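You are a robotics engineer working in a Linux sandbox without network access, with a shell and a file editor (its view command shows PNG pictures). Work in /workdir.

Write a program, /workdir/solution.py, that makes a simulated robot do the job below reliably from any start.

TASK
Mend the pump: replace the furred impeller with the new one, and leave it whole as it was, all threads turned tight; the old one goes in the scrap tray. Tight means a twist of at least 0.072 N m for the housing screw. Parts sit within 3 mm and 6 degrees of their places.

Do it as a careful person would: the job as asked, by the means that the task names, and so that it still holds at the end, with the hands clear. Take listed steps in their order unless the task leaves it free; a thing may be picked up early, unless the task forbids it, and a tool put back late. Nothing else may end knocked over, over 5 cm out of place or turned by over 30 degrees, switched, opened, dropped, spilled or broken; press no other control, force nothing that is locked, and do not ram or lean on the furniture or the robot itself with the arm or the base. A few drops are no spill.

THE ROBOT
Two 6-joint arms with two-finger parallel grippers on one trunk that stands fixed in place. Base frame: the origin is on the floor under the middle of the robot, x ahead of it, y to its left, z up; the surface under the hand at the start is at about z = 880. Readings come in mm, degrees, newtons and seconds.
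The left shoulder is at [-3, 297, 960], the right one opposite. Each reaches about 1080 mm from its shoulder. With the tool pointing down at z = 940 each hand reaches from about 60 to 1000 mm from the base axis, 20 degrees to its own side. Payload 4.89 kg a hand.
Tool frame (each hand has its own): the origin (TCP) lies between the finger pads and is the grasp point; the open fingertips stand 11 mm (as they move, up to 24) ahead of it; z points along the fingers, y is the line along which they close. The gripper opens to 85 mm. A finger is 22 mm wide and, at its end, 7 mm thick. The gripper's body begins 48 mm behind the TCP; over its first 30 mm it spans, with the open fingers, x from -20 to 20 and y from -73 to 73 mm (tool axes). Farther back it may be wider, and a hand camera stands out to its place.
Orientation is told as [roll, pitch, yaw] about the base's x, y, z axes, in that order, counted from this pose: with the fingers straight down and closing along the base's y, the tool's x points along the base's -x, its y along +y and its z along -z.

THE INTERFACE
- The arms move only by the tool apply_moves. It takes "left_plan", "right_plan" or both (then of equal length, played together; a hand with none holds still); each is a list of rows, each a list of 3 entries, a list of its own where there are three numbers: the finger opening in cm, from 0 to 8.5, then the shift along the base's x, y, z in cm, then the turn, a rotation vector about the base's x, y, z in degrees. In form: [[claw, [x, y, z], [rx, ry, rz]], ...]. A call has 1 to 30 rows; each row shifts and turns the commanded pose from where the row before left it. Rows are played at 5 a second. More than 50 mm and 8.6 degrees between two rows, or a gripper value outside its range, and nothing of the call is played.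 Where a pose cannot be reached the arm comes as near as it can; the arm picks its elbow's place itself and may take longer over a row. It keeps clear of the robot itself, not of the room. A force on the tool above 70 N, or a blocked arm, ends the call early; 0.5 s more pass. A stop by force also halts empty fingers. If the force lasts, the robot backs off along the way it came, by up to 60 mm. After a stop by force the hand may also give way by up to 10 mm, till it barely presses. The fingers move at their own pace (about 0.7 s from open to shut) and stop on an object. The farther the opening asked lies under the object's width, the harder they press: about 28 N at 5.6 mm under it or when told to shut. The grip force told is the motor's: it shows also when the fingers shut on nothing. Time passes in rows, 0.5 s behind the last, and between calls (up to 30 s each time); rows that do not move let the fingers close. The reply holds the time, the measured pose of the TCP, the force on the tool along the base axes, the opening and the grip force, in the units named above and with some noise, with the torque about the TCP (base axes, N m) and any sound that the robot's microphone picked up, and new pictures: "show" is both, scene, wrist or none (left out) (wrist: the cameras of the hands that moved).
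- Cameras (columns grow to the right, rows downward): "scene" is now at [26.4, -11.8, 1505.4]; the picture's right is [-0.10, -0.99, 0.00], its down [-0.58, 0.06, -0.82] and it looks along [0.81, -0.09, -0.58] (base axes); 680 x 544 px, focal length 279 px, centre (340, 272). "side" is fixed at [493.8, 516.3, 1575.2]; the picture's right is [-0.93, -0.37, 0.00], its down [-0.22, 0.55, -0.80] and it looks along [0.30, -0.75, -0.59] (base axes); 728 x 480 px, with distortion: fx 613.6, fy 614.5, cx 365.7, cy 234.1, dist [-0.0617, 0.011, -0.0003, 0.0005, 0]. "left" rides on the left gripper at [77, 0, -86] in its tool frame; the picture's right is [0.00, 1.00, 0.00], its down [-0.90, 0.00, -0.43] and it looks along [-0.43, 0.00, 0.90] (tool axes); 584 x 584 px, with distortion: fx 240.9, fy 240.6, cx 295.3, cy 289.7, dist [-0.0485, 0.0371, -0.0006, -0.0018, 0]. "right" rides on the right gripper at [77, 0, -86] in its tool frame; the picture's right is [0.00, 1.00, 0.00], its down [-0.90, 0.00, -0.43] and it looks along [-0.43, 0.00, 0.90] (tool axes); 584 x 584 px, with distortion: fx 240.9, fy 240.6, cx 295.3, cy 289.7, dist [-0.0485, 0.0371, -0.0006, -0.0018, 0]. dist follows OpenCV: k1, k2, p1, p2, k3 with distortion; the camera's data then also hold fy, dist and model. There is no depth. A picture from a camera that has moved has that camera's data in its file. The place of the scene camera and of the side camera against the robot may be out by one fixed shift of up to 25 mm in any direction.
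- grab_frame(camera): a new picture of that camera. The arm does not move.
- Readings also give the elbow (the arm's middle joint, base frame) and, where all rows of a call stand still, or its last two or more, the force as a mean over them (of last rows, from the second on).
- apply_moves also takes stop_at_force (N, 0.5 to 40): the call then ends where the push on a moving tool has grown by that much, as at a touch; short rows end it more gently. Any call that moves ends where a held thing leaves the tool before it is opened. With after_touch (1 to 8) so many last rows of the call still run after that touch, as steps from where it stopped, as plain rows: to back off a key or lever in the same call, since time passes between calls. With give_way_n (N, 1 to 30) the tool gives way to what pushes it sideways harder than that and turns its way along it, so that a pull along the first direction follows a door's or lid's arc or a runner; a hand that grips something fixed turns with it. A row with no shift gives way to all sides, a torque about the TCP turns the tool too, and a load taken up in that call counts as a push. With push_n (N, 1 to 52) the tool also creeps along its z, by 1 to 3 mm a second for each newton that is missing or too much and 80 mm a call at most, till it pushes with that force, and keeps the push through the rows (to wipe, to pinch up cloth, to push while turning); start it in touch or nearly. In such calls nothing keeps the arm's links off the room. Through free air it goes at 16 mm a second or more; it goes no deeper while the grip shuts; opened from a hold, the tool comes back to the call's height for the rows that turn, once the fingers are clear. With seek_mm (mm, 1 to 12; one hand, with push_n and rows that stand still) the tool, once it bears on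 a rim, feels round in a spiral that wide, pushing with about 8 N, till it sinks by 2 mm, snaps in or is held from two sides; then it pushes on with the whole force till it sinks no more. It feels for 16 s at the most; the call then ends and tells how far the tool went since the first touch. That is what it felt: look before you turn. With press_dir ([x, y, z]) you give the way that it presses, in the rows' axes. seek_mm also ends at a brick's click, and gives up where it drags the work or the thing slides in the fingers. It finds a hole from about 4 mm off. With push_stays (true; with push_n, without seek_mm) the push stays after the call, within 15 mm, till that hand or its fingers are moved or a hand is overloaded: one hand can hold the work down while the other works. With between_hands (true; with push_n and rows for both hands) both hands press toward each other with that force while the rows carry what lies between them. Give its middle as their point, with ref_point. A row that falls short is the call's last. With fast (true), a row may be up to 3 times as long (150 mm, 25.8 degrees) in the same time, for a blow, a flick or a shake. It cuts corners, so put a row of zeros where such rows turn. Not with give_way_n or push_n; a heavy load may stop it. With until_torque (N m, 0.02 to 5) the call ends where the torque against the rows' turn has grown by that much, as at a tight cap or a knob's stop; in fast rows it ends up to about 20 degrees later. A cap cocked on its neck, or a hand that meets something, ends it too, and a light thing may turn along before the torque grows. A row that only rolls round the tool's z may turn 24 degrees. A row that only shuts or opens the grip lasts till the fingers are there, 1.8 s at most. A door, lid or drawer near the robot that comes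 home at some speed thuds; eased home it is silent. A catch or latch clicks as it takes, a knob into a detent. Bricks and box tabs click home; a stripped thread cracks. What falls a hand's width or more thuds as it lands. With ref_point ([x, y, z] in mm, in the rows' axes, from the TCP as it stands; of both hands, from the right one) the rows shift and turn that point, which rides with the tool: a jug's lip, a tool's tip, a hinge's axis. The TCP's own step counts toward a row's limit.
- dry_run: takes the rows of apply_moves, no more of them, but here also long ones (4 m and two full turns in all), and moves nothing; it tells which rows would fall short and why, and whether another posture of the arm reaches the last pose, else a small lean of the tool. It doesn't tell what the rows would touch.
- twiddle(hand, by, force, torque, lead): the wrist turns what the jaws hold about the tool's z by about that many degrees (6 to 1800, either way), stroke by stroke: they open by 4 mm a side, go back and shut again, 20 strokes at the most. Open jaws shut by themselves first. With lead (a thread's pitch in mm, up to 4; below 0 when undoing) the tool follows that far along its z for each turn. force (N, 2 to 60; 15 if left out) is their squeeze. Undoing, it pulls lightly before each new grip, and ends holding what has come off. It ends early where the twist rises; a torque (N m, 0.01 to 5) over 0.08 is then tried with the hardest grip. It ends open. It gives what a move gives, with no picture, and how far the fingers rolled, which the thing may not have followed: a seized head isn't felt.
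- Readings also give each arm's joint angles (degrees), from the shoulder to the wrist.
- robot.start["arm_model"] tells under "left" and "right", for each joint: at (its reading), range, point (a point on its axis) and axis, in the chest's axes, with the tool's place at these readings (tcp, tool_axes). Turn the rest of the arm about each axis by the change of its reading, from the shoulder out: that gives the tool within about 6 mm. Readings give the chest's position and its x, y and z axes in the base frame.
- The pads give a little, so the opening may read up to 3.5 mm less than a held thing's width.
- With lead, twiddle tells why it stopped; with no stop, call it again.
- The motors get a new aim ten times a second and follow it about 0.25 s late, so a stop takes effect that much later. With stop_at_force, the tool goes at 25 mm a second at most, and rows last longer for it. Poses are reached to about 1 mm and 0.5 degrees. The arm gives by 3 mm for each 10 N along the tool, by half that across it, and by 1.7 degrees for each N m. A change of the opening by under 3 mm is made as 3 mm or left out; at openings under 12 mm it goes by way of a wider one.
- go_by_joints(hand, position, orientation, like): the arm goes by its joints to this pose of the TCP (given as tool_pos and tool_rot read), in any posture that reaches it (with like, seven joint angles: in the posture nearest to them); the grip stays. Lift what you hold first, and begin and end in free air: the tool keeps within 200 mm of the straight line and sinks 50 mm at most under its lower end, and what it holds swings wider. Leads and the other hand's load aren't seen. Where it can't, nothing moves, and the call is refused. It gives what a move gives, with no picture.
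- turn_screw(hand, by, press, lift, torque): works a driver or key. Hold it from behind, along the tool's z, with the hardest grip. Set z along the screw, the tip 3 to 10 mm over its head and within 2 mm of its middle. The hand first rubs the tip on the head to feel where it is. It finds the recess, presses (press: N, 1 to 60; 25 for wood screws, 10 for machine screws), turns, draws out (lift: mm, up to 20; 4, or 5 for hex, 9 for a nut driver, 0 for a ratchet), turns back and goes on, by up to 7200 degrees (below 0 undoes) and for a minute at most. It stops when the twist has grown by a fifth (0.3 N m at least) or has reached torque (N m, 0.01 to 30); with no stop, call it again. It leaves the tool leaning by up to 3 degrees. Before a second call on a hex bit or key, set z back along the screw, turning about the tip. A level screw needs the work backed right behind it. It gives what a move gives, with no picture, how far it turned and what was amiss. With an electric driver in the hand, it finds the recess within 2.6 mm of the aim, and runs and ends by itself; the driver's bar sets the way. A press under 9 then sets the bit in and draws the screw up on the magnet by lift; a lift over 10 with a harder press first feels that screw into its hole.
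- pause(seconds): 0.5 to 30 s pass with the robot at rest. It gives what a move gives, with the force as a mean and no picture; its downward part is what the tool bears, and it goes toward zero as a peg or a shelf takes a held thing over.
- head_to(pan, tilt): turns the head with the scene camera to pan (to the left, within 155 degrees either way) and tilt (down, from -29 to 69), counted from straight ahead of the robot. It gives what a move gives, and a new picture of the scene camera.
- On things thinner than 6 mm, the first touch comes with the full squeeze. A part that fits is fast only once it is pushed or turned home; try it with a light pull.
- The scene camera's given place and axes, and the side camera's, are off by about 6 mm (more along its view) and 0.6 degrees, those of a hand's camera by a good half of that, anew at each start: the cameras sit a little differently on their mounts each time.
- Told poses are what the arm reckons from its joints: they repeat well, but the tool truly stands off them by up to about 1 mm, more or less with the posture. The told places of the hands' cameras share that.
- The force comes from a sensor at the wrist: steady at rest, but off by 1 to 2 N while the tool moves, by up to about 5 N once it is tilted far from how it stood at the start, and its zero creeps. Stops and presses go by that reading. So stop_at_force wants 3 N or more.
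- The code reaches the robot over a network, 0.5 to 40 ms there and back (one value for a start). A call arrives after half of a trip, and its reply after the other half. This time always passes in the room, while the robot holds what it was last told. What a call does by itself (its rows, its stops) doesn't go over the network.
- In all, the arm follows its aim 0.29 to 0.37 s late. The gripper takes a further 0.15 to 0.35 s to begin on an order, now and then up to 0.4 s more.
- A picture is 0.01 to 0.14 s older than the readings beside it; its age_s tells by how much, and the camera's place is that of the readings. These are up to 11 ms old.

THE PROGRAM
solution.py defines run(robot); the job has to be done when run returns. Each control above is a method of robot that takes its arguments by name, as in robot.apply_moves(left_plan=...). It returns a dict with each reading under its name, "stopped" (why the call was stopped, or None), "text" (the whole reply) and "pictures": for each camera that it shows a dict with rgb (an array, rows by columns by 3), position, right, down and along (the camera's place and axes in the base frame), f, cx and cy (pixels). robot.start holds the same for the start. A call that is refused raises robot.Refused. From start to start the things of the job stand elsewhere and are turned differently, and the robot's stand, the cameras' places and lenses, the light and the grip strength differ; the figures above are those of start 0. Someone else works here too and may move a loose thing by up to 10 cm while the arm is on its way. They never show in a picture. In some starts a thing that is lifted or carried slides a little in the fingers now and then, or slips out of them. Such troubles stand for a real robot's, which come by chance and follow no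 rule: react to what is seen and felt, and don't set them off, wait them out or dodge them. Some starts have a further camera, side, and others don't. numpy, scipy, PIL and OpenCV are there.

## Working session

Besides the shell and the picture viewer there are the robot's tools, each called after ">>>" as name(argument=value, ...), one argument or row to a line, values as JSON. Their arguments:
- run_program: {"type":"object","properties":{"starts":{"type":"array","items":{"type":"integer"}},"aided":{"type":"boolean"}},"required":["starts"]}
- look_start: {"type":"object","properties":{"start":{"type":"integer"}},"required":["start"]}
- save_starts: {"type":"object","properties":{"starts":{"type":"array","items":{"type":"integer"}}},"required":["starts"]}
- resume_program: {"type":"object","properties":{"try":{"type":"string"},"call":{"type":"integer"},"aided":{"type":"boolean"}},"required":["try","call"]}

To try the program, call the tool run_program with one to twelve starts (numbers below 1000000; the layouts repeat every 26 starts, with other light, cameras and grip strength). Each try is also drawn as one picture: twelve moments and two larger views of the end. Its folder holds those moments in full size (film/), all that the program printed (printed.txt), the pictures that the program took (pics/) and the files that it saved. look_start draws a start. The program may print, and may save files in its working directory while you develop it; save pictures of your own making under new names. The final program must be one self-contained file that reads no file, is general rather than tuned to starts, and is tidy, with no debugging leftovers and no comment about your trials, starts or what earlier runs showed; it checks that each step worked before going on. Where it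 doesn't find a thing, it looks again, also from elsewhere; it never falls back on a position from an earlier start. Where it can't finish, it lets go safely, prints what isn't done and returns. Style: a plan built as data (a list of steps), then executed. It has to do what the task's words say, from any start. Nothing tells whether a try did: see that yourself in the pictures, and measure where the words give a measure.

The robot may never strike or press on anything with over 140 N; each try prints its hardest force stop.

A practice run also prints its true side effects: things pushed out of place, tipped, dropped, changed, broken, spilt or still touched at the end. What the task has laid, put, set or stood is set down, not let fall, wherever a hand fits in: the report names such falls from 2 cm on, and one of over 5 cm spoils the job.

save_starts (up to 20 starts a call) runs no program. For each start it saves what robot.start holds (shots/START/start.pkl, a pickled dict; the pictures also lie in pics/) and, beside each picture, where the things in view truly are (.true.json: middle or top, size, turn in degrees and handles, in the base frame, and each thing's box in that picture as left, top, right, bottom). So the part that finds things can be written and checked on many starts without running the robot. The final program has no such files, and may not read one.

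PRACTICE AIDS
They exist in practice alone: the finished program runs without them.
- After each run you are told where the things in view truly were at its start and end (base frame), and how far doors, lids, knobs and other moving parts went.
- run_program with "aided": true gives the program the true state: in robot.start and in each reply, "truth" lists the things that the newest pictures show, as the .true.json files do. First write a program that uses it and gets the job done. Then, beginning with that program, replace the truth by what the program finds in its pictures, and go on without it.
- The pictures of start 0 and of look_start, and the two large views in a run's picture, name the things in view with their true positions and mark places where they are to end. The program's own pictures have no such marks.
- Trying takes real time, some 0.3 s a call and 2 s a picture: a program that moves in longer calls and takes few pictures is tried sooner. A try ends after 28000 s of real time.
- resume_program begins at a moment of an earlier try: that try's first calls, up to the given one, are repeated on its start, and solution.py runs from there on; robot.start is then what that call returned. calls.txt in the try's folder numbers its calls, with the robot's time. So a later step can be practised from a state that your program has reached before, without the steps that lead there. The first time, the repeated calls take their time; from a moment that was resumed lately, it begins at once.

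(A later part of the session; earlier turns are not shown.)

>>> run_program(
  starts=[338,339,340,341,342,347,349,352,353,355,359,360],
  aided=true,
)

```text
start 338: the program ran to its end; ended at 1239 s after 609 calls; force stops 0; side effects: none; picture: runs/052_start338/film.png
truly, at the start (base frame, mm): new impeller middle [709.0, -297.0, 901.0], turned 110.0 degrees; strainer middle [795.0, -120.0, 981.0], turned -90.0 degrees; pump housing middle [786.0, -120.0, 998.0], turned -90.0 degrees; housing screw middle [795.0, -72.0, 957.0], turned -90.0 degrees; housing screw middle [795.0, -168.0, 957.0], turned -90.0 degrees; furred impeller middle [795.0, -120.0, 969.0], turned -90.0 degrees; drainpump scrap top [825.0, 3.0, 894.0], turned -179.0 degrees
truly, at the end (base frame, mm): new impeller middle [795.0, -120.0, 969.0], turned 154.0 degrees; strainer middle [795.0, -120.0, 981.0], turned -90.0 degrees; pump housing middle [786.0, -120.0, 998.0], turned -90.0 degrees; housing screw middle [795.0, -72.0, 957.0], turned 129.0 degrees; housing screw middle [795.0, -168.0, 957.0], turned 105.0 degrees; furred impeller middle [825.0, 3.0, 907.0], turned -89.0 degrees; drainpump scrap top [825.0, 3.0, 894.0], turned -179.0 degrees; cross screwdriver middle [852.0, -295.0, 905.0], turned -92.0 degrees; pump motor middle [795.0, -120.0, 934.0], turned -90.0 degrees; drain pump job board middle [805.0, -120.0, 893.0], turned -90.0 degrees; washed stamp middle [950.0, -460.0, 915.0], turned -90.0 degrees
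truly, parts that move: ticket printer power switch turns from 0 (shut) to 24 (open) degrees: -0 at the start, -0 to -0 on the way, -0 at the end; ticket printer print key slides from 0 (shut) to 3 (open) mm: -0 at the start, -0 to -0 on the way, -0 at the end; tickets drawer slides from 0 (shut) to 390 (open) mm: 0 at the start, 0 to 0 on the way, 0 at the end
[ WARN:0@1011.916] global loadsave.cpp:1063 imwrite_ Unsupported depth image for selected encoder is fallbacked to CV_8U.
Trying to fit the housing: the housing has slipped out of the right hand.
Done: the pump has its new impeller and both screws are tight.

start 339: the program ran to its end; ended at 1147 s after 558 calls; force stops 0; side effects: none; picture: runs/052_start339/film.png
truly, at the start (base frame, mm): new impeller middle [710.0, -114.0, 901.0], turned -84.0 degrees; pump housing middle [786.0, 30.0, 998.0], turned -90.0 degrees; housing screw middle [795.0, 78.0, 957.0], turned -90.0 degrees; housing screw middle [795.0, -18.0, 957.0], turned -90.0 degrees; drainpump scrap top [805.0, 220.0, 894.0], turned -90.0 degrees; scrap tray middle [805.0, 220.0, 904.0], turned -90.0 degrees; pump motor middle [795.0, 30.0, 934.0], turned -90.0 degrees
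truly, at the end (base frame, mm): new impeller middle [795.0, 30.0, 969.0], turned -90.0 degrees; pump housing middle [787.0, 29.0, 998.0], turned -90.0 degrees; housing screw middle [796.0, -19.0, 957.0], turned 86.0 degrees; furred impeller middle [805.0, 220.0, 907.0], turned -67.0 degrees; drainpump scrap top [805.0, 220.0, 894.0], turned -90.0 degrees; scrap tray middle [805.0, 220.0, 904.0], turned -90.0 degrees; cross screwdriver middle [855.0, -144.0, 905.0], turned -91.0 degrees; washed stamp middle [950.0, -310.0, 915.0], turned -90.0 degrees
truly, parts that move: ticket printer power switch turns from 0 (shut) to 24 (open) degrees: -0 at the start, -0 to -0 on the way, -0 at the end; ticket printer print key slides from 0 (shut) to 3 (open) mm: -0 at the start, -0 to -0 on the way, -0 at the end; ticket printer lid turns from 0 (shut) to 95 (open) degrees: -0 at the start, -0 to -0 on the way, -0 at the end; tickets drawer slides from 0 (shut) to 390 (open) mm: 0 at the start, 0 to 0 on the way, 0 at the end
[ WARN:0@908.787] global loadsave.cpp:1063 imwrite_ Unsupported depth image for selected encoder is fallbacked to CV_8U.
Done: the pump has its new impeller and both screws are tight.

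start 340: the program ran to its end; ended at 1296 s after 599 calls; force stops 0; side effects: none; picture: runs/052_start340/film.png
truly, at the start (base frame, mm): new impeller middle [708.0, -246.0, 900.0], turned -117.0 degrees; strainer middle [795.0, -70.0, 981.0], turned -90.0 degrees; pump housing middle [786.0, -70.0, 998.0], turned -90.0 degrees; housing screw middle [795.0, -22.0, 957.0], turned -90.0 degrees; housing screw middle [795.0, -118.0, 957.0], turned -90.0 degrees; furred impeller middle [795.0, -70.0, 969.0], turned -90.0 degrees; drainpump scrap top [817.0, 69.0, 894.0], turned -17.0 degrees; scrap tray middle [817.0, 69.0, 904.0], turned -17.0 degrees; pump motor middle [795.0, -70.0, 934.0], turned -90.0 degrees; cross screwdriver middle [855.0, -245.0, 905.0], turned -90.0 degrees; drain pump job board middle [805.0, -70.0, 893.0], turned -90.0 degrees
truly, at the end (base frame, mm): new impeller middle [796.0, -70.0, 969.0], turned -91.0 degrees; strainer middle [797.0, -70.0, 981.0], turned -91.0 degrees; pump housing middle [787.0, -70.0, 998.0], turned -90.0 degrees; housing screw middle [796.0, -22.0, 957.0], turned 139.0 degrees; housing screw middle [796.0, -118.0, 957.0], turned 120.0 degrees; furred impeller middle [816.0, 69.0, 907.0], turned -105.0 degrees; drainpump scrap top [817.0, 69.0, 894.0], turned -17.0 degrees; cross screwdriver middle [856.0, -244.0, 905.0], turned -91.0 degrees; pump motor middle [796.0, -70.0, 934.0], turned -90.0 degrees; washed stamp middle [950.0, -410.0, 915.0], turned -90.0 degrees
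truly, parts that move: ticket printer power switch turns from 0 (shut) to 24 (open) degrees: -0 at the start, -0 to -0 on the way, -0 at the end; ticket printer lid turns from 0 (shut) to 95 (open) degrees: -0 at the start, -0 to -0 on the way, -0 at the end; tickets drawer slides from 0 (shut) to 390 (open) mm: 0 at the start, 0 to 0 on the way, 0 at the end; ticket printer print key slides from 0 (shut) to 3 (open) mm: -0 at the start, -0 to -0 on the way, -0 at the end
[ WARN:0@1005.123] global loadsave.cpp:1063 imwrite_ Unsupported depth image for selected encoder is fallbacked to CV_8U.
Trying to put in the right screw: the screw has slipped out of the right hand.
Done: the pump has its new impeller and both screws are tight.

start 341: the program ran to its end; ended at 1124 s after 514 calls; force stops 0; side effects: none; picture: runs/052_start341/film.png
truly, at the start (base frame, mm): new impeller middle [679.0, -21.0, 903.0], turned 174.0 degrees; strainer middle [745.0, 80.0, 981.0], turned -90.0 degrees; pump housing middle [736.0, 80.0, 998.0], turned -90.0 degrees; housing screw middle [745.0, 128.0, 957.0], turned -90.0 degrees; housing screw middle [745.0, 32.0, 957.0], turned -90.0 degrees; drainpump scrap top [755.0, 270.0, 894.0], turned -90.0 degrees
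truly, at the end (base frame, mm): new impeller middle [745.0, 79.0, 969.0], turned -151.0 degrees; strainer middle [744.0, 78.0, 981.0], turned -90.0 degrees; pump housing middle [736.0, 79.0, 998.0], turned -90.0 degrees; housing screw middle [745.0, 127.0, 957.0], turned 127.0 degrees; housing screw middle [745.0, 31.0, 957.0], turned 111.0 degrees; furred impeller middle [754.0, 270.0, 907.0], turned -64.0 degrees; drainpump scrap top [755.0, 270.0, 894.0], turned -90.0 degrees; scrap tray middle [755.0, 270.0, 904.0], turned -90.0 degrees; pump motor middle [745.0, 79.0, 934.0], turned -90.0 degrees; washed stamp middle [900.0, -260.0, 915.0], turned -90.0 degrees; drain pump job board middle [755.0, 80.0, 893.0], turned -90.0 degrees; cross screwdriver middle [802.0, -95.0, 905.0], turned -91.0 degrees
truly, parts that move: ticket printer power switch turns from 0 (shut) to 24 (open) degrees: -0 at the start, -0 to -0 on the way, -0 at the end; ticket printer print key slides from 0 (shut) to 3 (open) mm: -0 at the start, -0 to -0 on the way, -0 at the end; ticket printer lid turns from 0 (shut) to 95 (open) degrees: -0 at the start, -0 to -0 on the way, -0 at the end; tickets drawer slides from 0 (shut) to 390 (open) mm: 0 at the start, 0 to 0 on the way, 0 at the end
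[ WARN:0@922.749] global loadsave.cpp:1063 imwrite_ Unsupported depth image for selected encoder is fallbacked to CV_8U.
Done: the pump has its new impeller and both screws are tight.

start 342: the program ran to its end; ended at 1283 s after 621 calls; force stops 0; side effects: none; picture: runs/052_start342/film.png
truly, at the start (base frame, mm): new impeller middle [776.0, -239.0, 903.0], turned 108.0 degrees; pump housing middle [836.0, -120.0, 998.0], turned -90.0 degrees; housing screw middle [845.0, -168.0, 957.0], turned -90.0 degrees; drainpump scrap top [855.0, 70.0, 894.0], turned -90.0 degrees
truly, at the end (base frame, mm): new impeller middle [844.0, -121.0, 969.0], turned 93.0 degrees; pump housing middle [836.0, -121.0, 998.0], turned -90.0 degrees; housing screw middle [845.0, -73.0, 957.0], turned 117.0 degrees; housing screw middle [845.0, -169.0, 957.0], turned 108.0 degrees; furred impeller middle [857.0, 70.0, 907.0], turned -61.0 degrees; drainpump scrap top [855.0, 70.0, 894.0], turned -90.0 degrees; cross screwdriver middle [907.0, -294.0, 905.0], turned -90.0 degrees; pump motor middle [845.0, -121.0, 934.0], turned -90.0 degrees; drain pump job board middle [855.0, -120.0, 893.0], turned -90.0 degrees
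truly, parts that move: ticket printer power switch turns from 0 (shut) to 24 (open) degrees: -0 at the start, -0 to -0 on the way, -0 at the end; ticket printer print key slides from 0 (shut) to 3 (open) mm: -0 at the start, -0 to -0 on the way, -0 at the end; ticket printer lid turns from 0 (shut) to 95 (open) degrees: -0 at the start, -0 to -0 on the way, -0 at the end; tickets drawer slides from 0 (shut) to 390 (open) mm: 0 at the start, 0 to 0 on the way, 0 at the end
[ WARN:0@1036.880] global loadsave.cpp:1063 imwrite_ Unsupported depth image for selected encoder is fallbacked to CV_8U.
Done: the pump has its new impeller and both screws are tight.

start 347: the program ran to its end; ended at 1245 s after 601 calls; force stops 0; side effects: none; picture: runs/052_start347/film.png
truly, at the start (base frame, mm): new impeller middle [775.0, -150.0, 903.0], turned -90.0 degrees; strainer middle [795.0, -20.0, 981.0], turned -90.0 degrees; pump housing middle [786.0, -20.0, 998.0], turned -90.0 degrees; housing screw middle [795.0, 28.0, 957.0], turned -90.0 degrees; housing screw middle [795.0, -68.0, 957.0], turned -90.0 degrees; drainpump scrap top [841.0, 103.0, 894.0], turned -180.0 degrees; pump motor middle [795.0, -20.0, 934.0], turned -90.0 degrees; scrap tray middle [841.0, 103.0, 904.0], turned -180.0 degrees
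truly, at the end (base frame, mm): new impeller middle [795.0, -21.0, 969.0], turned -91.0 degrees; strainer middle [795.0, -20.0, 981.0], turned -90.0 degrees; pump housing middle [786.0, -21.0, 998.0], turned -90.0 degrees; housing screw middle [795.0, 27.0, 957.0], turned 160.0 degrees; housing screw middle [795.0, -69.0, 957.0], turned 115.0 degrees; furred impeller middle [843.0, 102.0, 907.0], turned -91.0 degrees; drainpump scrap top [841.0, 103.0, 894.0], turned -180.0 degrees; cross screwdriver middle [855.0, -195.0, 905.0], turned -91.0 degrees; washed stamp middle [950.0, -360.0, 915.0], turned -90.0 degrees; scrap tray middle [841.0, 103.0, 904.0], turned -180.0 degrees
truly, parts that move: ticket printer power switch turns from 0 (shut) to 24 (open) degrees: -0 at the start, -0 to -0 on the way, -0 at the end; ticket printer print key slides from 0 (shut) to 3 (open) mm: -0 at the start, -0 to -0 on the way, -0 at the end; ticket printer lid turns from 0 (shut) to 95 (open) degrees: -0 at the start, -0 to -0 on the way, -0 at the end; tickets drawer slides from 0 (shut) to 390 (open) mm: 0 at the start, 0 to 0 on the way, 0 at the end
[ WARN:0@988.990] global loadsave.cpp:1063 imwrite_ Unsupported depth image for selected encoder is fallbacked to CV_8U.
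Done: the pump has its new impeller and both screws are tight.

start 349: the program ran to its end; ended at 1194 s after 577 calls; force stops 0; side effects: none; picture: runs/052_start349/film.png
truly, at the start (base frame, mm): new impeller middle [846.0, -224.0, 903.0], turned -169.0 degrees; strainer middle [845.0, -120.0, 981.0], turned -90.0 degrees; pump housing middle [836.0, -120.0, 998.0], turned -90.0 degrees; housing screw middle [845.0, -72.0, 957.0], turned -90.0 degrees; housing screw middle [845.0, -168.0, 957.0], turned -90.0 degrees; furred impeller middle [845.0, -120.0, 969.0], turned -90.0 degrees; drainpump scrap top [855.0, 70.0, 894.0], turned -90.0 degrees
truly, at the end (base frame, mm): new impeller middle [845.0, -120.0, 969.0], turned 149.0 degrees; strainer middle [844.0, -120.0, 981.0], turned -90.0 degrees; pump housing middle [836.0, -119.0, 998.0], turned -91.0 degrees; housing screw middle [845.0, -72.0, 957.0], turned 121.0 degrees; housing screw middle [845.0, -168.0, 957.0], turned 113.0 degrees; furred impeller middle [857.0, 69.0, 907.0], turned -60.0 degrees; drainpump scrap top [855.0, 70.0, 894.0], turned -90.0 degrees; cross screwdriver middle [905.0, -295.0, 905.0], turned -90.0 degrees; pump motor middle [845.0, -120.0, 934.0], turned -90.0 degrees; drain pump job board middle [855.0, -120.0, 893.0], turned -90.0 degrees
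truly, parts that move: ticket printer power switch turns from 0 (shut) to 24 (open) degrees: -0 at the start, -0 to -0 on the way, -0 at the end; ticket printer print key slides from 0 (shut) to 3 (open) mm: -0 at the start, -0 to -0 on the way, -0 at the end; tickets drawer slides from 0 (shut) to 390 (open) mm: 0 at the start, 0 to 0 on the way, 0 at the end
[ WARN:0@977.313] global loadsave.cpp:1063 imwrite_ Unsupported depth image for selected encoder is fallbacked to CV_8U.
Done: the pump has its new impeller and both screws are tight.

start 352: the program ran to its end; ended at 1098 s after 529 calls; force stops 0; side effects: none; picture: runs/052_start352/film.png
truly, at the start (base frame, mm): new impeller middle [746.0, -79.0, 903.0], turned -141.0 degrees; strainer middle [795.0, 30.0, 981.0], turned -90.0 degrees; pump housing middle [786.0, 30.0, 998.0], turned -90.0 degrees; housing screw middle [795.0, 78.0, 957.0], turned -90.0 degrees; housing screw middle [795.0, -18.0, 957.0], turned -90.0 degrees; furred impeller middle [795.0, 30.0, 969.0], turned -90.0 degrees; drainpump scrap top [805.0, 220.0, 894.0], turned -90.0 degrees; scrap tray middle [805.0, 220.0, 904.0], turned -90.0 degrees; pump motor middle [795.0, 30.0, 934.0], turned -90.0 degrees
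truly, at the end (base frame, mm): new impeller middle [796.0, 31.0, 969.0], turned -89.0 degrees; strainer middle [797.0, 30.0, 981.0], turned -90.0 degrees; pump housing middle [787.0, 30.0, 998.0], turned -90.0 degrees; housing screw middle [796.0, 78.0, 957.0], turned 169.0 degrees; housing screw middle [796.0, -18.0, 957.0], turned 114.0 degrees; furred impeller middle [805.0, 220.0, 907.0], turned -66.0 degrees; drainpump scrap top [805.0, 220.0, 894.0], turned -90.0 degrees; scrap tray middle [805.0, 220.0, 904.0], turned -90.0 degrees; cross screwdriver middle [857.0, -145.0, 905.0], turned -92.0 degrees; washed stamp middle [950.0, -310.0, 915.0], turned -90.0 degrees
truly, parts that move: ticket printer power switch turns from 0 (shut) to 24 (open) degrees: -0 at the start, -0 to -0 on the way, -0 at the end; ticket printer lid turns from 0 (shut) to 95 (open) degrees: -0 at the start, -0 to -0 on the way, -0 at the end; ticket printer print key slides from 0 (shut) to 3 (open) mm: -0 at the start, -0 to -0 on the way, -0 at the end; tickets drawer slides from 0 (shut) to 390 (open) mm: 0 at the start, 0 to 0 on the way, 0 at the end
[ WARN:0@935.867] global loadsave.cpp:1063 imwrite_ Unsupported depth image for selected encoder is fallbacked to CV_8U.
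Done: the pump has its new impeller and both screws are tight.

start 353: the program ran to its end; ended at 1282 s after 610 calls; force stops 0; side effects: none; picture: runs/052_start353/film.png
truly, at the start (base frame, mm): new impeller middle [775.0, -150.0, 903.0], turned -90.0 degrees; pump housing middle [786.0, -20.0, 998.0], turned -90.0 degrees; housing screw middle [795.0, -68.0, 957.0], turned -90.0 degrees; drainpump scrap top [805.0, 170.0, 894.0], turned -90.0 degrees
truly, at the end (base frame, mm): new impeller middle [796.0, -20.0, 969.0], turned -91.0 degrees; pump housing middle [788.0, -20.0, 998.0], turned -90.0 degrees; housing screw middle [796.0, 28.0, 957.0], turned 141.0 degrees; housing screw middle [796.0, -68.0, 957.0], turned 144.0 degrees; furred impeller middle [807.0, 168.0, 907.0], turned -59.0 degrees; drainpump scrap top [805.0, 170.0, 894.0], turned -90.0 degrees; scrap tray middle [805.0, 170.0, 904.0], turned -90.0 degrees; cross screwdriver middle [857.0, -195.0, 905.0], turned -89.0 degrees; washed stamp middle [950.0, -360.0, 915.0], turned -90.0 degrees
truly, parts that move: ticket printer power switch turns from 0 (shut) to 24 (open) degrees: -0 at the start, -0 to -0 on the way, -0 at the end; ticket printer print key slides from 0 (shut) to 3 (open) mm: -0 at the start, -0 to -0 on the way, -0 at the end; ticket printer lid turns from 0 (shut) to 95 (open) degrees: -0 at the start, -0 to -0 on the way, -0 at the end; tickets drawer slides from 0 (shut) to 390 (open) mm: 0 at the start, 0 to 0 on the way, 0 at the end
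[ WARN:0@982.963] global loadsave.cpp:1063 imwrite_ Unsupported depth image for selected encoder is fallbacked to CV_8U.
Done: the pump has its new impeller and both screws are tight.

start 355: the program ran to its end; ended at 1292 s after 632 calls; force stops 0; side effects: none; picture: runs/052_start355/film.png
truly, at the start (base frame, mm): new impeller middle [737.0, -286.0, 903.0], turned -107.0 degrees; pump housing middle [786.0, -120.0, 998.0], turned -90.0 degrees; housing screw middle [795.0, -72.0, 957.0], turned -90.0 degrees; housing screw middle [795.0, -168.0, 957.0], turned -90.0 degrees; drainpump scrap top [805.0, 70.0, 894.0], turned -90.0 degrees; pump motor middle [795.0, -120.0, 934.0], turned -90.0 degrees; drain pump job board middle [805.0, -120.0, 893.0], turned -90.0 degrees
truly, at the end (base frame, mm): new impeller middle [796.0, -121.0, 969.0], turned -90.0 degrees; pump housing middle [787.0, -122.0, 998.0], turned -90.0 degrees; housing screw middle [796.0, -73.0, 957.0], turned 121.0 degrees; furred impeller middle [805.0, 70.0, 907.0], turned -61.0 degrees; drainpump scrap top [805.0, 70.0, 894.0], turned -90.0 degrees; cross screwdriver middle [857.0, -294.0, 905.0], turned -90.0 degrees; pump motor middle [796.0, -121.0, 934.0], turned -90.0 degrees; drain pump job board middle [805.0, -121.0, 893.0], turned -90.0 degrees; washed stamp middle [950.0, -460.0, 915.0], turned -90.0 degrees; scrap tray middle [805.0, 70.0, 904.0], turned -90.0 degrees
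truly, parts that move: ticket printer power switch turns from 0 (shut) to 24 (open) degrees: -0 at the start, -0 to -0 on the way, -0 at the end; ticket printer print key slides from 0 (shut) to 3 (open) mm: -0 at the start, -0 to -0 on the way, -0 at the end; ticket printer lid turns from 0 (shut) to 95 (open) degrees: -0 at the start, -0 to -0 on the way, -0 at the end; tickets drawer slides from 0 (shut) to 390 (open) mm: 0 at the start, 0 to 0 on the way, 0 at the end
[ WARN:0@983.101] global loadsave.cpp:1063 imwrite_ Unsupported depth image for selected encoder is fallbacked to CV_8U.
Trying to fit the strainer: the strainer is no longer where it was seen.
Done: the pump has its new impeller and both screws are tight.

start 359: the program crashed; ended at 643 s after 270 calls; force stops 0; side effects: none; picture: runs/052_start359/film.png
truly, at the start (base frame, mm): new impeller middle [775.0, -150.0, 903.0], turned -90.0 degrees; pump housing middle [786.0, -20.0, 998.0], turned -90.0 degrees; housing screw middle [795.0, -68.0, 957.0], turned -90.0 degrees; drainpump scrap top [787.0, 125.0, 894.0], turned 161.0 degrees
truly, at the end (base frame, mm): new impeller middle [771.0, -144.0, 911.0], turned -100.0 degrees; strainer middle [666.0, 196.0, 905.0], turned -95.0 degrees; pump housing middle [650.0, -20.0, 922.0], turned -89.0 degrees; housing screw middle [684.0, 136.0, 883.0], turned 168.0 degrees; housing screw middle [683.0, -176.0, 883.0], turned -173.0 degrees; furred impeller middle [787.0, 124.0, 907.0], turned -109.0 degrees; drainpump scrap top [787.0, 125.0, 894.0], turned 161.0 degrees; pump motor middle [796.0, -20.0, 934.0], turned -90.0 degrees; cross screwdriver middle [856.0, -194.0, 905.0], turned -90.0 degrees;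 drain pump job board middle [805.0, -20.0, 893.0], turned -90.0 degrees; scrap tray middle [787.0, 125.0, 904.0], turned 161.0 degrees; drain pump leaflet middle [1054.0, 55.0, 1013.0], turned -87.0 degrees; washed stamp middle [950.0, -360.0, 915.0], turned -90.0 degrees
truly, parts that move: ticket printer power switch turns from 0 (shut) to 24 (open) degrees: -0 at the start, -0 to -0 on the way, -0 at the end; ticket printer print key slides from 0 (shut) to 3 (open) mm: -0 at the start, -0 to -0 on the way, -0 at the end; ticket printer lid turns from 0 (shut) to 95 (open) degrees: -0 at the start, -0 to -0 on the way, -0 at the end; tickets drawer slides from 0 (shut) to 390 (open) mm: 0 at the start, 0 to 0 on the way, 0 at the end
[ WARN:0@962.521] global loadsave.cpp:1063 imwrite_ Unsupported depth image for selected encoder is fallbacked to CV_8U.
Trying to fit the new impeller: the new impeller has slipped out of the right hand.
Traceback (most recent call last):
  File "solution.py", line 2016, in run
    execute(robot, Job(robot))
    ~~~~~~~^^^^^^^^^^^^^^^^^^^
  File "solution.py", line 1995, in execute
    trouble = attempt(robot, step.action)
  File "solution.py", line 1984, in attempt
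    action()
    ~~~~~~^^
  File "solution.py", line 1908, in mount
    self.take(part, self.pump)
    ~~~~~~~~~^^^^^^^^^^^^^^^^^
  File "solution.py", line 1798, in take
    far = self.locate(part, hand)
  File "solution.py", line 1149, in locate
    pose, share = thing.detect(view, place, span)
                  ~~~~~~~~~~~~^^^^^^^^^^^^^^^^^^^
  File "solution.py", line 545, in detect
    guesses = scan(view, self.shape, Pose(place, self.lying), self.turns(), span, self.gap)[:5]
              ~~~~^^^^^^^^^^^^^^^^^^^^^^^^^^^^^^^^^^^^^^^^^^^^^^^^^^^^^^^^^^^^^^^^^^^^^^^^^
  File "solution.py", line 359, in scan
    step = (view.colours(inner) - view.colours(outer)) * view.inside(inner)[..., None]
            ~~~~~~~~~~~~^^^^^^^
  File "solution.py", line 155, in colours
    return cv2.remap(self.smooth, pixels.astype(np.float32), None, cv2.INTER_CUBIC,
           ~~~~~~~~~^^^^^^^^^^^^^^^^^^^^^^^^^^^^^^^^^^^^^^^^^^^^^^^^^^^^^^^^^^^^^^^
cv2.error: OpenCV(4.12.0) /io/opencv/modules/imgproc/src/imgwarp.cpp:1713: error: (-215:Assertion failed) dst.cols < SHRT_MAX && dst.rows < SHRT_MAX && src.cols < SHRT_MAX && src.rows < SHRT_MAX in function 'remap'

start 360: the program ran to its end; ended at 1100 s after 519 calls; force stops 0; side effects: none; picture: runs/052_start360/film.png
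truly, at the start (base frame, mm): new impeller middle [725.0, -50.0, 903.0], turned -90.0 degrees; strainer middle [745.0, 80.0, 981.0], turned -90.0 degrees; pump housing middle [736.0, 80.0, 998.0], turned -90.0 degrees; housing screw middle [745.0, 128.0, 957.0], turned -90.0 degrees; housing screw middle [745.0, 32.0, 957.0], turned -90.0 degrees; drainpump scrap top [755.0, 270.0, 894.0], turned -90.0 degrees; scrap tray middle [755.0, 270.0, 904.0], turned -90.0 degrees; cross screwdriver middle [805.0, -95.0, 905.0], turned -90.0 degrees; pump motor middle [745.0, 80.0, 934.0], turned -90.0 degrees; drain pump job board middle [755.0, 80.0, 893.0], turned -90.0 degrees
truly, at the end (base frame, mm): new impeller middle [744.0, 79.0, 969.0], turned -90.0 degrees; strainer middle [744.0, 79.0, 981.0], turned -89.0 degrees; pump housing middle [736.0, 79.0, 998.0], turned -90.0 degrees; housing screw middle [745.0, 127.0, 957.0], turned 76.0 degrees; housing screw middle [745.0, 31.0, 957.0], turned 80.0 degrees; furred impeller middle [755.0, 270.0, 907.0], turned -64.0 degrees; drainpump scrap top [755.0, 270.0, 894.0], turned -90.0 degrees; scrap tray middle [755.0, 270.0, 904.0], turned -90.0 degrees; pump motor middle [745.0, 79.0, 934.0], turned -90.0 degrees; washed stamp middle [900.0, -260.0, 915.0], turned -90.0 degrees; drain pump job board middle [755.0, 80.0, 893.0], turned -90.0 degrees; cross screwdriver middle [807.0, -96.0, 905.0], turned -91.0 degrees
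truly, parts that move: ticket printer power switch turns from 0 (shut) to 24 (open) degrees: -0 at the start, -0 to -0 on the way, -0 at the end; ticket printer print key slides from 0 (shut) to 3 (open) mm: -0 at the start, -0 to -0 on the way, -0 at the end; ticket printer lid turns from 0 (shut) to 95 (open) degrees: -0 at the start, -0 to -0 on the way, -0 at the end; tickets drawer slides from 0 (shut) to 390 (open) mm: 0 at the start, 0 to 0 on the way, 0 at the end
[ WARN:0@903.929] global loadsave.cpp:1063 imwrite_ Unsupported depth image for selected encoder is fallbacked to CV_8U.
Done: the pump has its new impeller and both screws are tight.
```

```bash
cd /workdir && ls && wc -l src/*.py && cat dev/mk.sh && cat src/10_geom.py src/20_vision.py
```

```text
dev
pics
runs
shots
solution.py
src
src_bak038
src_bak039
src_bak040
src_bak044
src_bak046
src_bak047
src_bak052
start0
  102 src/10_geom.py
  285 src/20_vision.py
  281 src/30_shapes.py
  321 src/40_motion.py
  212 src/50_bench.py
  388 src/60_screws.py
  159 src/65_loose.py
  232 src/70_job.py
   36 src/80_run.py
 2016 total
#!/bin/bash
# builds an experiment: library + debug helpers + stdin
cd /workdir; cat src/[1-8]*.py dev/dbg.py - > solution.py; python3 -c "import ast;ast.parse(open('solution.py').read())"; date
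import math
from collections import Counter, namedtuple
from contextlib import contextmanager
from functools import partial
from itertools import product

import cv2
import numpy as np
from scipy.spatial.transform import Rotation

# ---------------------------------------------------------------------------
# Geometry (mm and degrees throughout)
# ---------------------------------------------------------------------------

X, Y, Z = np.eye(3)
FLAT = X + Y  # keeps the level part of a vector
DOWN = np.diag([-1.0, 1.0, -1.0])  # the tool's axes at orientation [0, 0, 0]


class Trouble(Exception):
    """A step did not work out."""


def vec(*values):
    return np.array(values, float)


def unit(v):
    return v / np.linalg.norm(v, axis=-1, keepdims=True)


def norm(v):
    return float(np.linalg.norm(v))


def turn(rotvec):
    return cv2.Rodrigues(np.radians(np.asarray(rotvec, float)))[0]


def rotvec(matrix):
    return Rotation.from_matrix(matrix).as_rotvec(degrees=True)


def swing(a, b):
    """The shortest turn that takes direction a to direction b."""
    axis = np.cross(unit(a), unit(b))
    if norm(axis) < 1e-9:
        return np.eye(3)
    return turn(unit(axis) * angle_between(a, b))


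def angle_between(a, b):
    return math.degrees(math.atan2(norm(np.cross(a, b)), a @ b))


def heading(v):
    return math.degrees(math.atan2(v[1], v[0]))


def wrap(angle, period=360.0):
    return (angle + period / 2) % period - period / 2


class Pose:
    """A rigid transform: pose @ pose composes, pose(points) maps points."""

    def __init__(self, p=(0, 0, 0), R=None):
        self.p = np.array(p, float)
        self.R = np.eye(3) if R is None else R

    def __matmul__(self, other):
        return Pose(self(other.p), self.R @ other.R)

    def __call__(self, points):
        return np.asarray(points, float) @ self.R.T + self.p

    def inverse(self):
        return Pose(-self.R.T @ self.p, self.R.T)

    def shifted(self, by):
        return Pose(self.p + by, self.R)

    def turned(self, matrix, about):
        return Pose(about + matrix @ (self.p - about), matrix @ self.R)

    def nudged(self, six):
        """Shifted and turned in its own axes."""
        return self @ Pose(six[:3], turn(six[3:]))

    @property
    def yaw(self):
        return heading(self.R[:, 0])

    @property
    def tilt(self):
        return angle_between(self.R[:, 2], Z)


def upright(p, yaw=0.0):
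    return Pose(p, turn(Z * yaw))


# ---------------------------------------------------------------------------
# Pictures, and fitting the edges of known shapes to them
# ---------------------------------------------------------------------------


CAMERA = Pose((77.0, 0.0, -85.5), np.array([[0, -0.9026, -0.4305], [1, 0, 0], [0, -0.4305, 0.9026]]))


class View:
    """One picture with its lens and the pose of its camera."""

    def __init__(self, picture, tcp=None, mount=np.zeros(6), grippers=()):
        self.rgb = picture["rgb"]
        self.grippers = grippers  # the pose and the opening of each
        self.smooth = cv2.GaussianBlur(self.rgb.astype(np.float32), (0, 0), 0.6)
        axes = np.array([picture["right"], picture["down"], picture["along"]], float).T
        self.told = Pose(picture["position"], Rotation.from_matrix(axes).as_matrix())
        if tcp is not None:  # a hand's camera: tie it to the reading that the hand moves by
            self.told.p = tcp - self.told.R @ (CAMERA.R.T @ -CAMERA.p)
        self.pose = self.told.nudged(mount)
        self.focal = vec(picture["f"], picture.get("fy", picture["f"]))
        self.centre = vec(picture["cx"], picture["cy"]) - PIXEL_OFFSET
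        self.dist = np.array(picture.get("dist", np.zeros(5)), float)

    def lens(self, q):
        """Pixels of points in the camera's frame; far outside for those out of sight."""
        xy = np.clip(q[..., :2] / np.maximum(q[..., 2:], 1.0), -1.6, 1.6)
        x, y = xy[..., 0], xy[..., 1]
        k1, k2, p1, p2, k3 = self.dist
        r = x * x + y * y
        bent = np.stack([x * k + 2 * p1 * x * y + p2 * (r + 2 * x * x),
                         y * k + p1 * (r + 2 * y * y) + 2 * p2 * x * y], -1)
        return np.where(q[..., 2:] > 1.0, bent * self.focal + self.centre, -1000.0)

    def pixels(self, points):
        return self.lens(self.pose.inverse()(points))

    def ray(self, pixel):
        matrix = np.array([[self.focal[0], 0, self.centre[0]], [0, self.focal[1], self.centre[1]], [0, 0, 1]])
        x, y = cv2.undistortPointsIter(np.array(pixel, float).reshape(1, 1, 2), matrix, self.dist,
                                       None, None, (3, 30, 1e-9)).ravel()
        return unit(self.pose.R @ vec(x, y, 1))

    def inside(self, pixels, margin=2.0):
        limit = vec(*self.rgb.shape[1::-1]) - 1 - margin
        return np.all((pixels > margin) & (pixels < limit), axis=-1)

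    def colours(self, pixels):
        """Colours at a two-dimensional array of pixels."""
        if not pixels.size:
            return np.zeros(pixels.shape[:2] + (3,))
        return cv2.remap(self.smooth, pixels.astype(np.float32), None, cv2.INTER_CUBIC,
                         borderMode=cv2.BORDER_REPLICATE)

    def colours_of(self, points):
        return np.maximum(self.colours(self.pixels(points[None]))[0], 1)

    def flat(self, xs, ys, z):  #D
        pixels = self.pixels(np.stack(np.broadcast_arrays(xs[:, None], ys[None, :], z), -1))  #D
        return self.colours(pixels), self.inside(pixels)  #D

    def past_grippers(self, shape, pose):
        """The shape of a thing at that pose, without the edges that a gripper hides."""
        def visible(eye):
            samples = whole = shape(eye)
            for tool, opening in self.grippers:
                in_tool = tool.inverse() @ pose
                samples = unhidden(samples, eye, lambda points: in_gripper(in_tool(points), opening))
            return samples if len(samples) > len(whole) / 4 else whole
        return visible


# An edge sample is a row of 12: point, tangent, outward direction, and the mix
# of colours in which the inner side is the brighter one (zeros: unknown).
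ANY = vec(0, 0, 0)
LIGHT = vec(0.2, 0.3, 0.5)
WARM = vec(0.5, 0.2, -1.2)
RED = vec(0.8, -0.9, 0.0)
BLUE = vec(-0.8, 0.0, 1.0)


def edge(points, tangents, outward, mix):
    return np.hstack(np.broadcast_arrays(points, tangents, outward, mix))


def line(a, b, outward, mix=ANY, gap=3.0):
    a, b = np.array(a, float), np.array(b, float)
    count = max(2, int(norm(b - a) / gap))
    share = (np.arange(count)[:, None] + 0.5) / count
    return edge(a + share * (b - a), unit(b - a), np.array(outward, float), mix)


def circle(centre, radius, mix=ANY, count=48, axes=(X, Y)):
    angles = np.linspace(0, 2 * np.pi, count, endpoint=False)[:, None]
    out = np.cos(angles) * axes[0] + np.sin(angles) * axes[1]
    along = np.cos(angles) * axes[1] - np.sin(angles) * axes[0]
    return edge(np.array(centre, float) + radius * out, along, out, mix)


def arc(eye, z, radius, outward, mix):
    """The part of a ring round the z axis that faces the eye."""
    ring = circle(z * Z, radius, mix, 54)
    ring = ring[np.sum(unit((eye - ring[:, :3]) * FLAT) * ring[:, 6:9], axis=1) > 0.55]
    ring[:, 6:9] = outward
    return ring


def rectangle(half_x, half_y, z, mix=ANY, gap=3.0, corner=2.0):
    a, b = half_x - corner, half_y - corner
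    return np.vstack([line((s * half_x, -b, z), (s * half_x, b, z), s * X, mix, gap) for s in (-1, 1)]
                     + [line((-a, s * half_y, z), (a, s * half_y, z), s * Y, mix, gap) for s in (-1, 1)])


def spokes(count, inner, outer, half_width, z, mix):
    """Both long edges of spokes round the z axis, of which one lies along y."""
    rows = []
    for angle in np.arange(count) * 360 / count:
        across, along, _ = turn(Z * angle).T
        rows += [line(z * Z + inner * along + s * half_width * across, z * Z + outer * along + s * half_width * across,
                      s * across, mix) for s in (-1, 1)]
    return np.vstack(rows)


def flanks(eye, profile, mix=ANY, gap=3.0):
    """Both outlines of a body round the z axis; profile lists (z, radius)."""
    toward = unit(eye * FLAT)
    across = np.cross(Z, toward)
    rows = []
    for (z0, r0), (z1, r1) in zip(profile, profile[1:]):
        slope = (r1 - r0) / (z1 - z0)
        facing = (r0 + slope * (eye[2] - z0)) / norm(eye[:2])
        if abs(facing) < 0.95:
            for side in (-1, 1):
                out = facing * toward + side * math.sqrt(1 - facing ** 2) * across
                rows.append(line(out * r0 + z0 * Z, out * r1 + z1 * Z, out, mix, gap))
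    return np.vstack(rows) if rows else np.zeros((0, 12))


def faces_eye(samples, eye):
    return np.sum((eye - samples[:, :3]) * samples[:, 6:9], axis=1) > 0


def within(profile, points):
    """Which points lie inside a body round the z axis."""
    heights, radii = np.array(profile, float).T
    return np.hypot(points[..., 0], points[..., 1]) < np.interp(points[..., 2], heights, radii - 0.5, 0, 0)


def in_gripper(points, opening, margin=3.0):
    """Which points in a tool's frame lie in its gripper, or within the margin of it."""
    x, y, z = np.abs(points[..., 0]) - margin, np.abs(points[..., 1]), points[..., 2] - margin
    fingers = (y > opening / 2 - 1) & (y - margin < opening / 2 + 9 + 0.7 * np.maximum(-points[..., 2], 0)) & (z < 23)
    return np.where(z > -49, fingers & (x < np.where(z > -19, 11, 19)), (x < 37) & (y - margin < 57) & (z > -250))


def unhidden(samples, eye, solid):
    """The samples that the eye sees; solid(points) tells which points lie inside something."""
    way = eye - samples[:, :3]
    length = np.linalg.norm(way, axis=1, keepdims=True)
    steps = np.hstack([np.minimum(np.geomspace(2, 60, 24), length - 30), np.maximum(length - np.arange(30, 160, 4), 2)])
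    return samples[~solid(samples[:, None, :3] + steps[..., None] * unit(way)[:, None]).any(axis=1)]


def in_picture(view, seen, samples):
    """Pixels and outward normals of edge samples; seen maps them to the camera's frame."""
    pixels = view.lens(seen(samples[:, :3]))
    along = view.lens(seen(samples[:, :3] + 0.5 * samples[:, 3:6])) - pixels
    out = view.lens(seen(samples[:, :3] + 0.5 * samples[:, 6:9])) - pixels
    normals = along[:, ::-1] * vec(1, -1) / np.maximum(np.linalg.norm(along, axis=1, keepdims=True), 1e-9)
    return pixels, normals * np.sign(np.sum(normals * out, axis=1, keepdims=True))


def contrast(step, mix):
    """How well colour steps (inner minus outer; samples, places, 3) suit their edges."""
    return np.where(mix.any(axis=1)[:, None], np.einsum("nkc,nc->nk", step, mix),
                    np.sqrt(np.mean(step ** 2, axis=-1)))


def find_edges(view, seen, samples, reach, floor=5.0):
    """For each sample the best edge within reach pixels: (its pixel, normal, found or not)."""
    pixels, normals = in_picture(view, seen, samples)
    offsets = np.arange(-reach - 1, reach + 1.01, 0.5)
    strip = pixels[:, None] + offsets[None, :, None] * normals[:, None]
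    sideways = (normals[:, ::-1] * vec(0.8, -0.8))[:, None]
    profile = (view.colours(strip - sideways) + view.colours(strip) + view.colours(strip + sideways)) / 3
    score = contrast(profile[:, :-2] - profile[:, 2:], samples[:, 9:])
    before, here, after = score[:, :-2], score[:, 1:-1], score[:, 2:]
    offsets = offsets[2:-2]
    peaks = np.where((here >= before) & (here > after) & (here > floor),
                     np.sqrt(np.abs(here)) * np.exp(-0.5 * (offsets / reach) ** 2), 0)
    best = (np.arange(len(samples)), peaks.argmax(axis=1))
    bend = np.minimum(before[best] - 2 * here[best] + after[best], -1e-6)
    shift = offsets[best[1]] + np.clip(0.25 * (before[best] - after[best]) / bend, -0.5, 0.5)
    found = (peaks[best] > 0) & view.inside(pixels, reach + 2)
    return pixels + shift[:, None] * normals, normals, found


def fit(terms, spread, reaches=(5, 4, 3, 2, 1.5)):
    """Fit unknowns that start at zero and are expected within their spread.

    A term is (view, shape, seen): shape(eye) gives the edge samples of a thing in its own
    frame, and seen(unknowns) its pose in the camera's frame. Gives the unknowns and, for
    each term, the share of its samples that lie on an edge."""
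    spread = np.array(spread, float)
    free = np.flatnonzero(spread > 0)
    x = np.zeros(len(spread))
    for reach in reaches:
        matches = []
        for view, shape, seen in terms:
            samples = shape(seen(x).inverse().p)
            goal, normals, found = find_edges(view, seen(x), samples, reach)
            matches.append((view, seen, samples[found, :3], goal[found], normals[found], len(samples)))

        def misses(x):
            return [np.sum((view.lens(seen(x)(points)) - goal) * normals, axis=1)
                    for view, seen, points, goal, normals, _ in matches]

        for _ in range(4):
            miss = np.concatenate(misses(x))
            slopes = np.array([(np.concatenate(misses(x + 0.01 * step)) - miss) / 0.01
                               for step in np.eye(len(x))[free]])
            weights = 1 / (1 + (miss / (0.25 * reach)) ** 2) ** 2
            x[free] -= np.linalg.solve((slopes * weights) @ slopes.T + np.diag(spread[free] ** -2),
                                       (slopes * weights) @ miss + x[free] / spread[free] ** 2)
    return x, [np.sum(np.abs(miss) < 0.8) / max(1, match[-1]) for miss, match in zip(misses(x), matches)]


SEEN = 0.5  # the share of a thing's edges that must be found
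LEVEL = vec(10, 10, 0, 0, 0, 10)  # spread of a thing that stands at a known height


def fit_pose(views, shape, guess, spread=LEVEL, reaches=(5, 4, 3, 2, 1.5)):
    """The pose of one thing near a guess, and the share of its edges found in the worst view."""
    terms = [(view, view.past_grippers(shape, guess),
              lambda x, start=view.pose.inverse() @ guess: start.nudged(x)) for view in views]
    x, shares = fit(terms, spread, reaches)
    return guess.nudged(x), float(min(shares))


def level_grid(span, gap):
    line_up = np.arange(-(span // gap), span // gap + 1) * gap
    return np.stack(np.broadcast_arrays(line_up[:, None], line_up[None, :], 0.0), -1)


def scan(view, shape, guess, turns, span, gap):
    """The poses that suit the picture best: the guess, turned in each way and shifted on a level grid."""
    grid = level_grid(span, gap)
    shifts = grid.reshape(-1, 3)
    poses = [Pose(guess.p, matrix @ guess.R) for matrix in turns]
    scores = []
    for pose in poses:
        samples = shape(pose.inverse()(view.pose.p))
        samples = samples[np.linspace(0, len(samples) - 1, min(len(samples), 90)).astype(int)]
        inner, outer = (view.pixels(pose(samples[:, None, :3] + s * 0.6 * gap * samples[:, None, 6:9]) + shifts)
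                        for s in (-1, 1))
        step = (view.colours(inner) - view.colours(outer)) * view.inside(inner)[..., None]
        scores.append(np.tanh(contrast(step, samples[:, 9:]) / 15).sum(axis=0) / max(1, len(samples)))
    best, which = np.max(scores, axis=0), np.argmax(scores, axis=0)
    square = best.reshape(len(grid), -1)
    peaks = np.flatnonzero(square == cv2.dilate(square, np.ones((5, 5))))
    return [poses[which[i]].shifted(shifts[i]) for i in peaks[np.argsort(-best[peaks])]]


def specks(view, place, span):
    """Small things that stand out from a plain level ground within the span round a place: the points of each."""
    points = place + level_grid(span, 0.7)
    pixels = view.pixels(points)
    picture = np.clip(60 * np.log(view.colours(pixels).clip(0) + 20) - 120, 0, 255).astype(np.uint8)
    off = cv2.absdiff(picture, cv2.medianBlur(picture, 29)).max(axis=2).clip(0, 16).astype(np.float32)
    odd = (cv2.GaussianBlur(off, (0, 0), 1.1) > 8) | ~view.inside(pixels)
    _, labels, stats, _ = cv2.connectedComponentsWithStats(odd.astype(np.uint8))
    return [points[labels == label] for label, area in enumerate(stats[:, cv2.CC_STAT_AREA]) if 100 < area < 500]


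def yaws(step, limit):
    return [turn(Z * angle) for angle in np.arange(-limit, limit, step)]


def tilted(turns, angle):
    """The turns, each also tilted by the angle to all sides."""
    tilts = [np.eye(3)] + [turn(matrix @ X * angle) for matrix in yaws(45, 180)]
    return [tilt @ matrix for tilt in tilts for matrix in turns]
```

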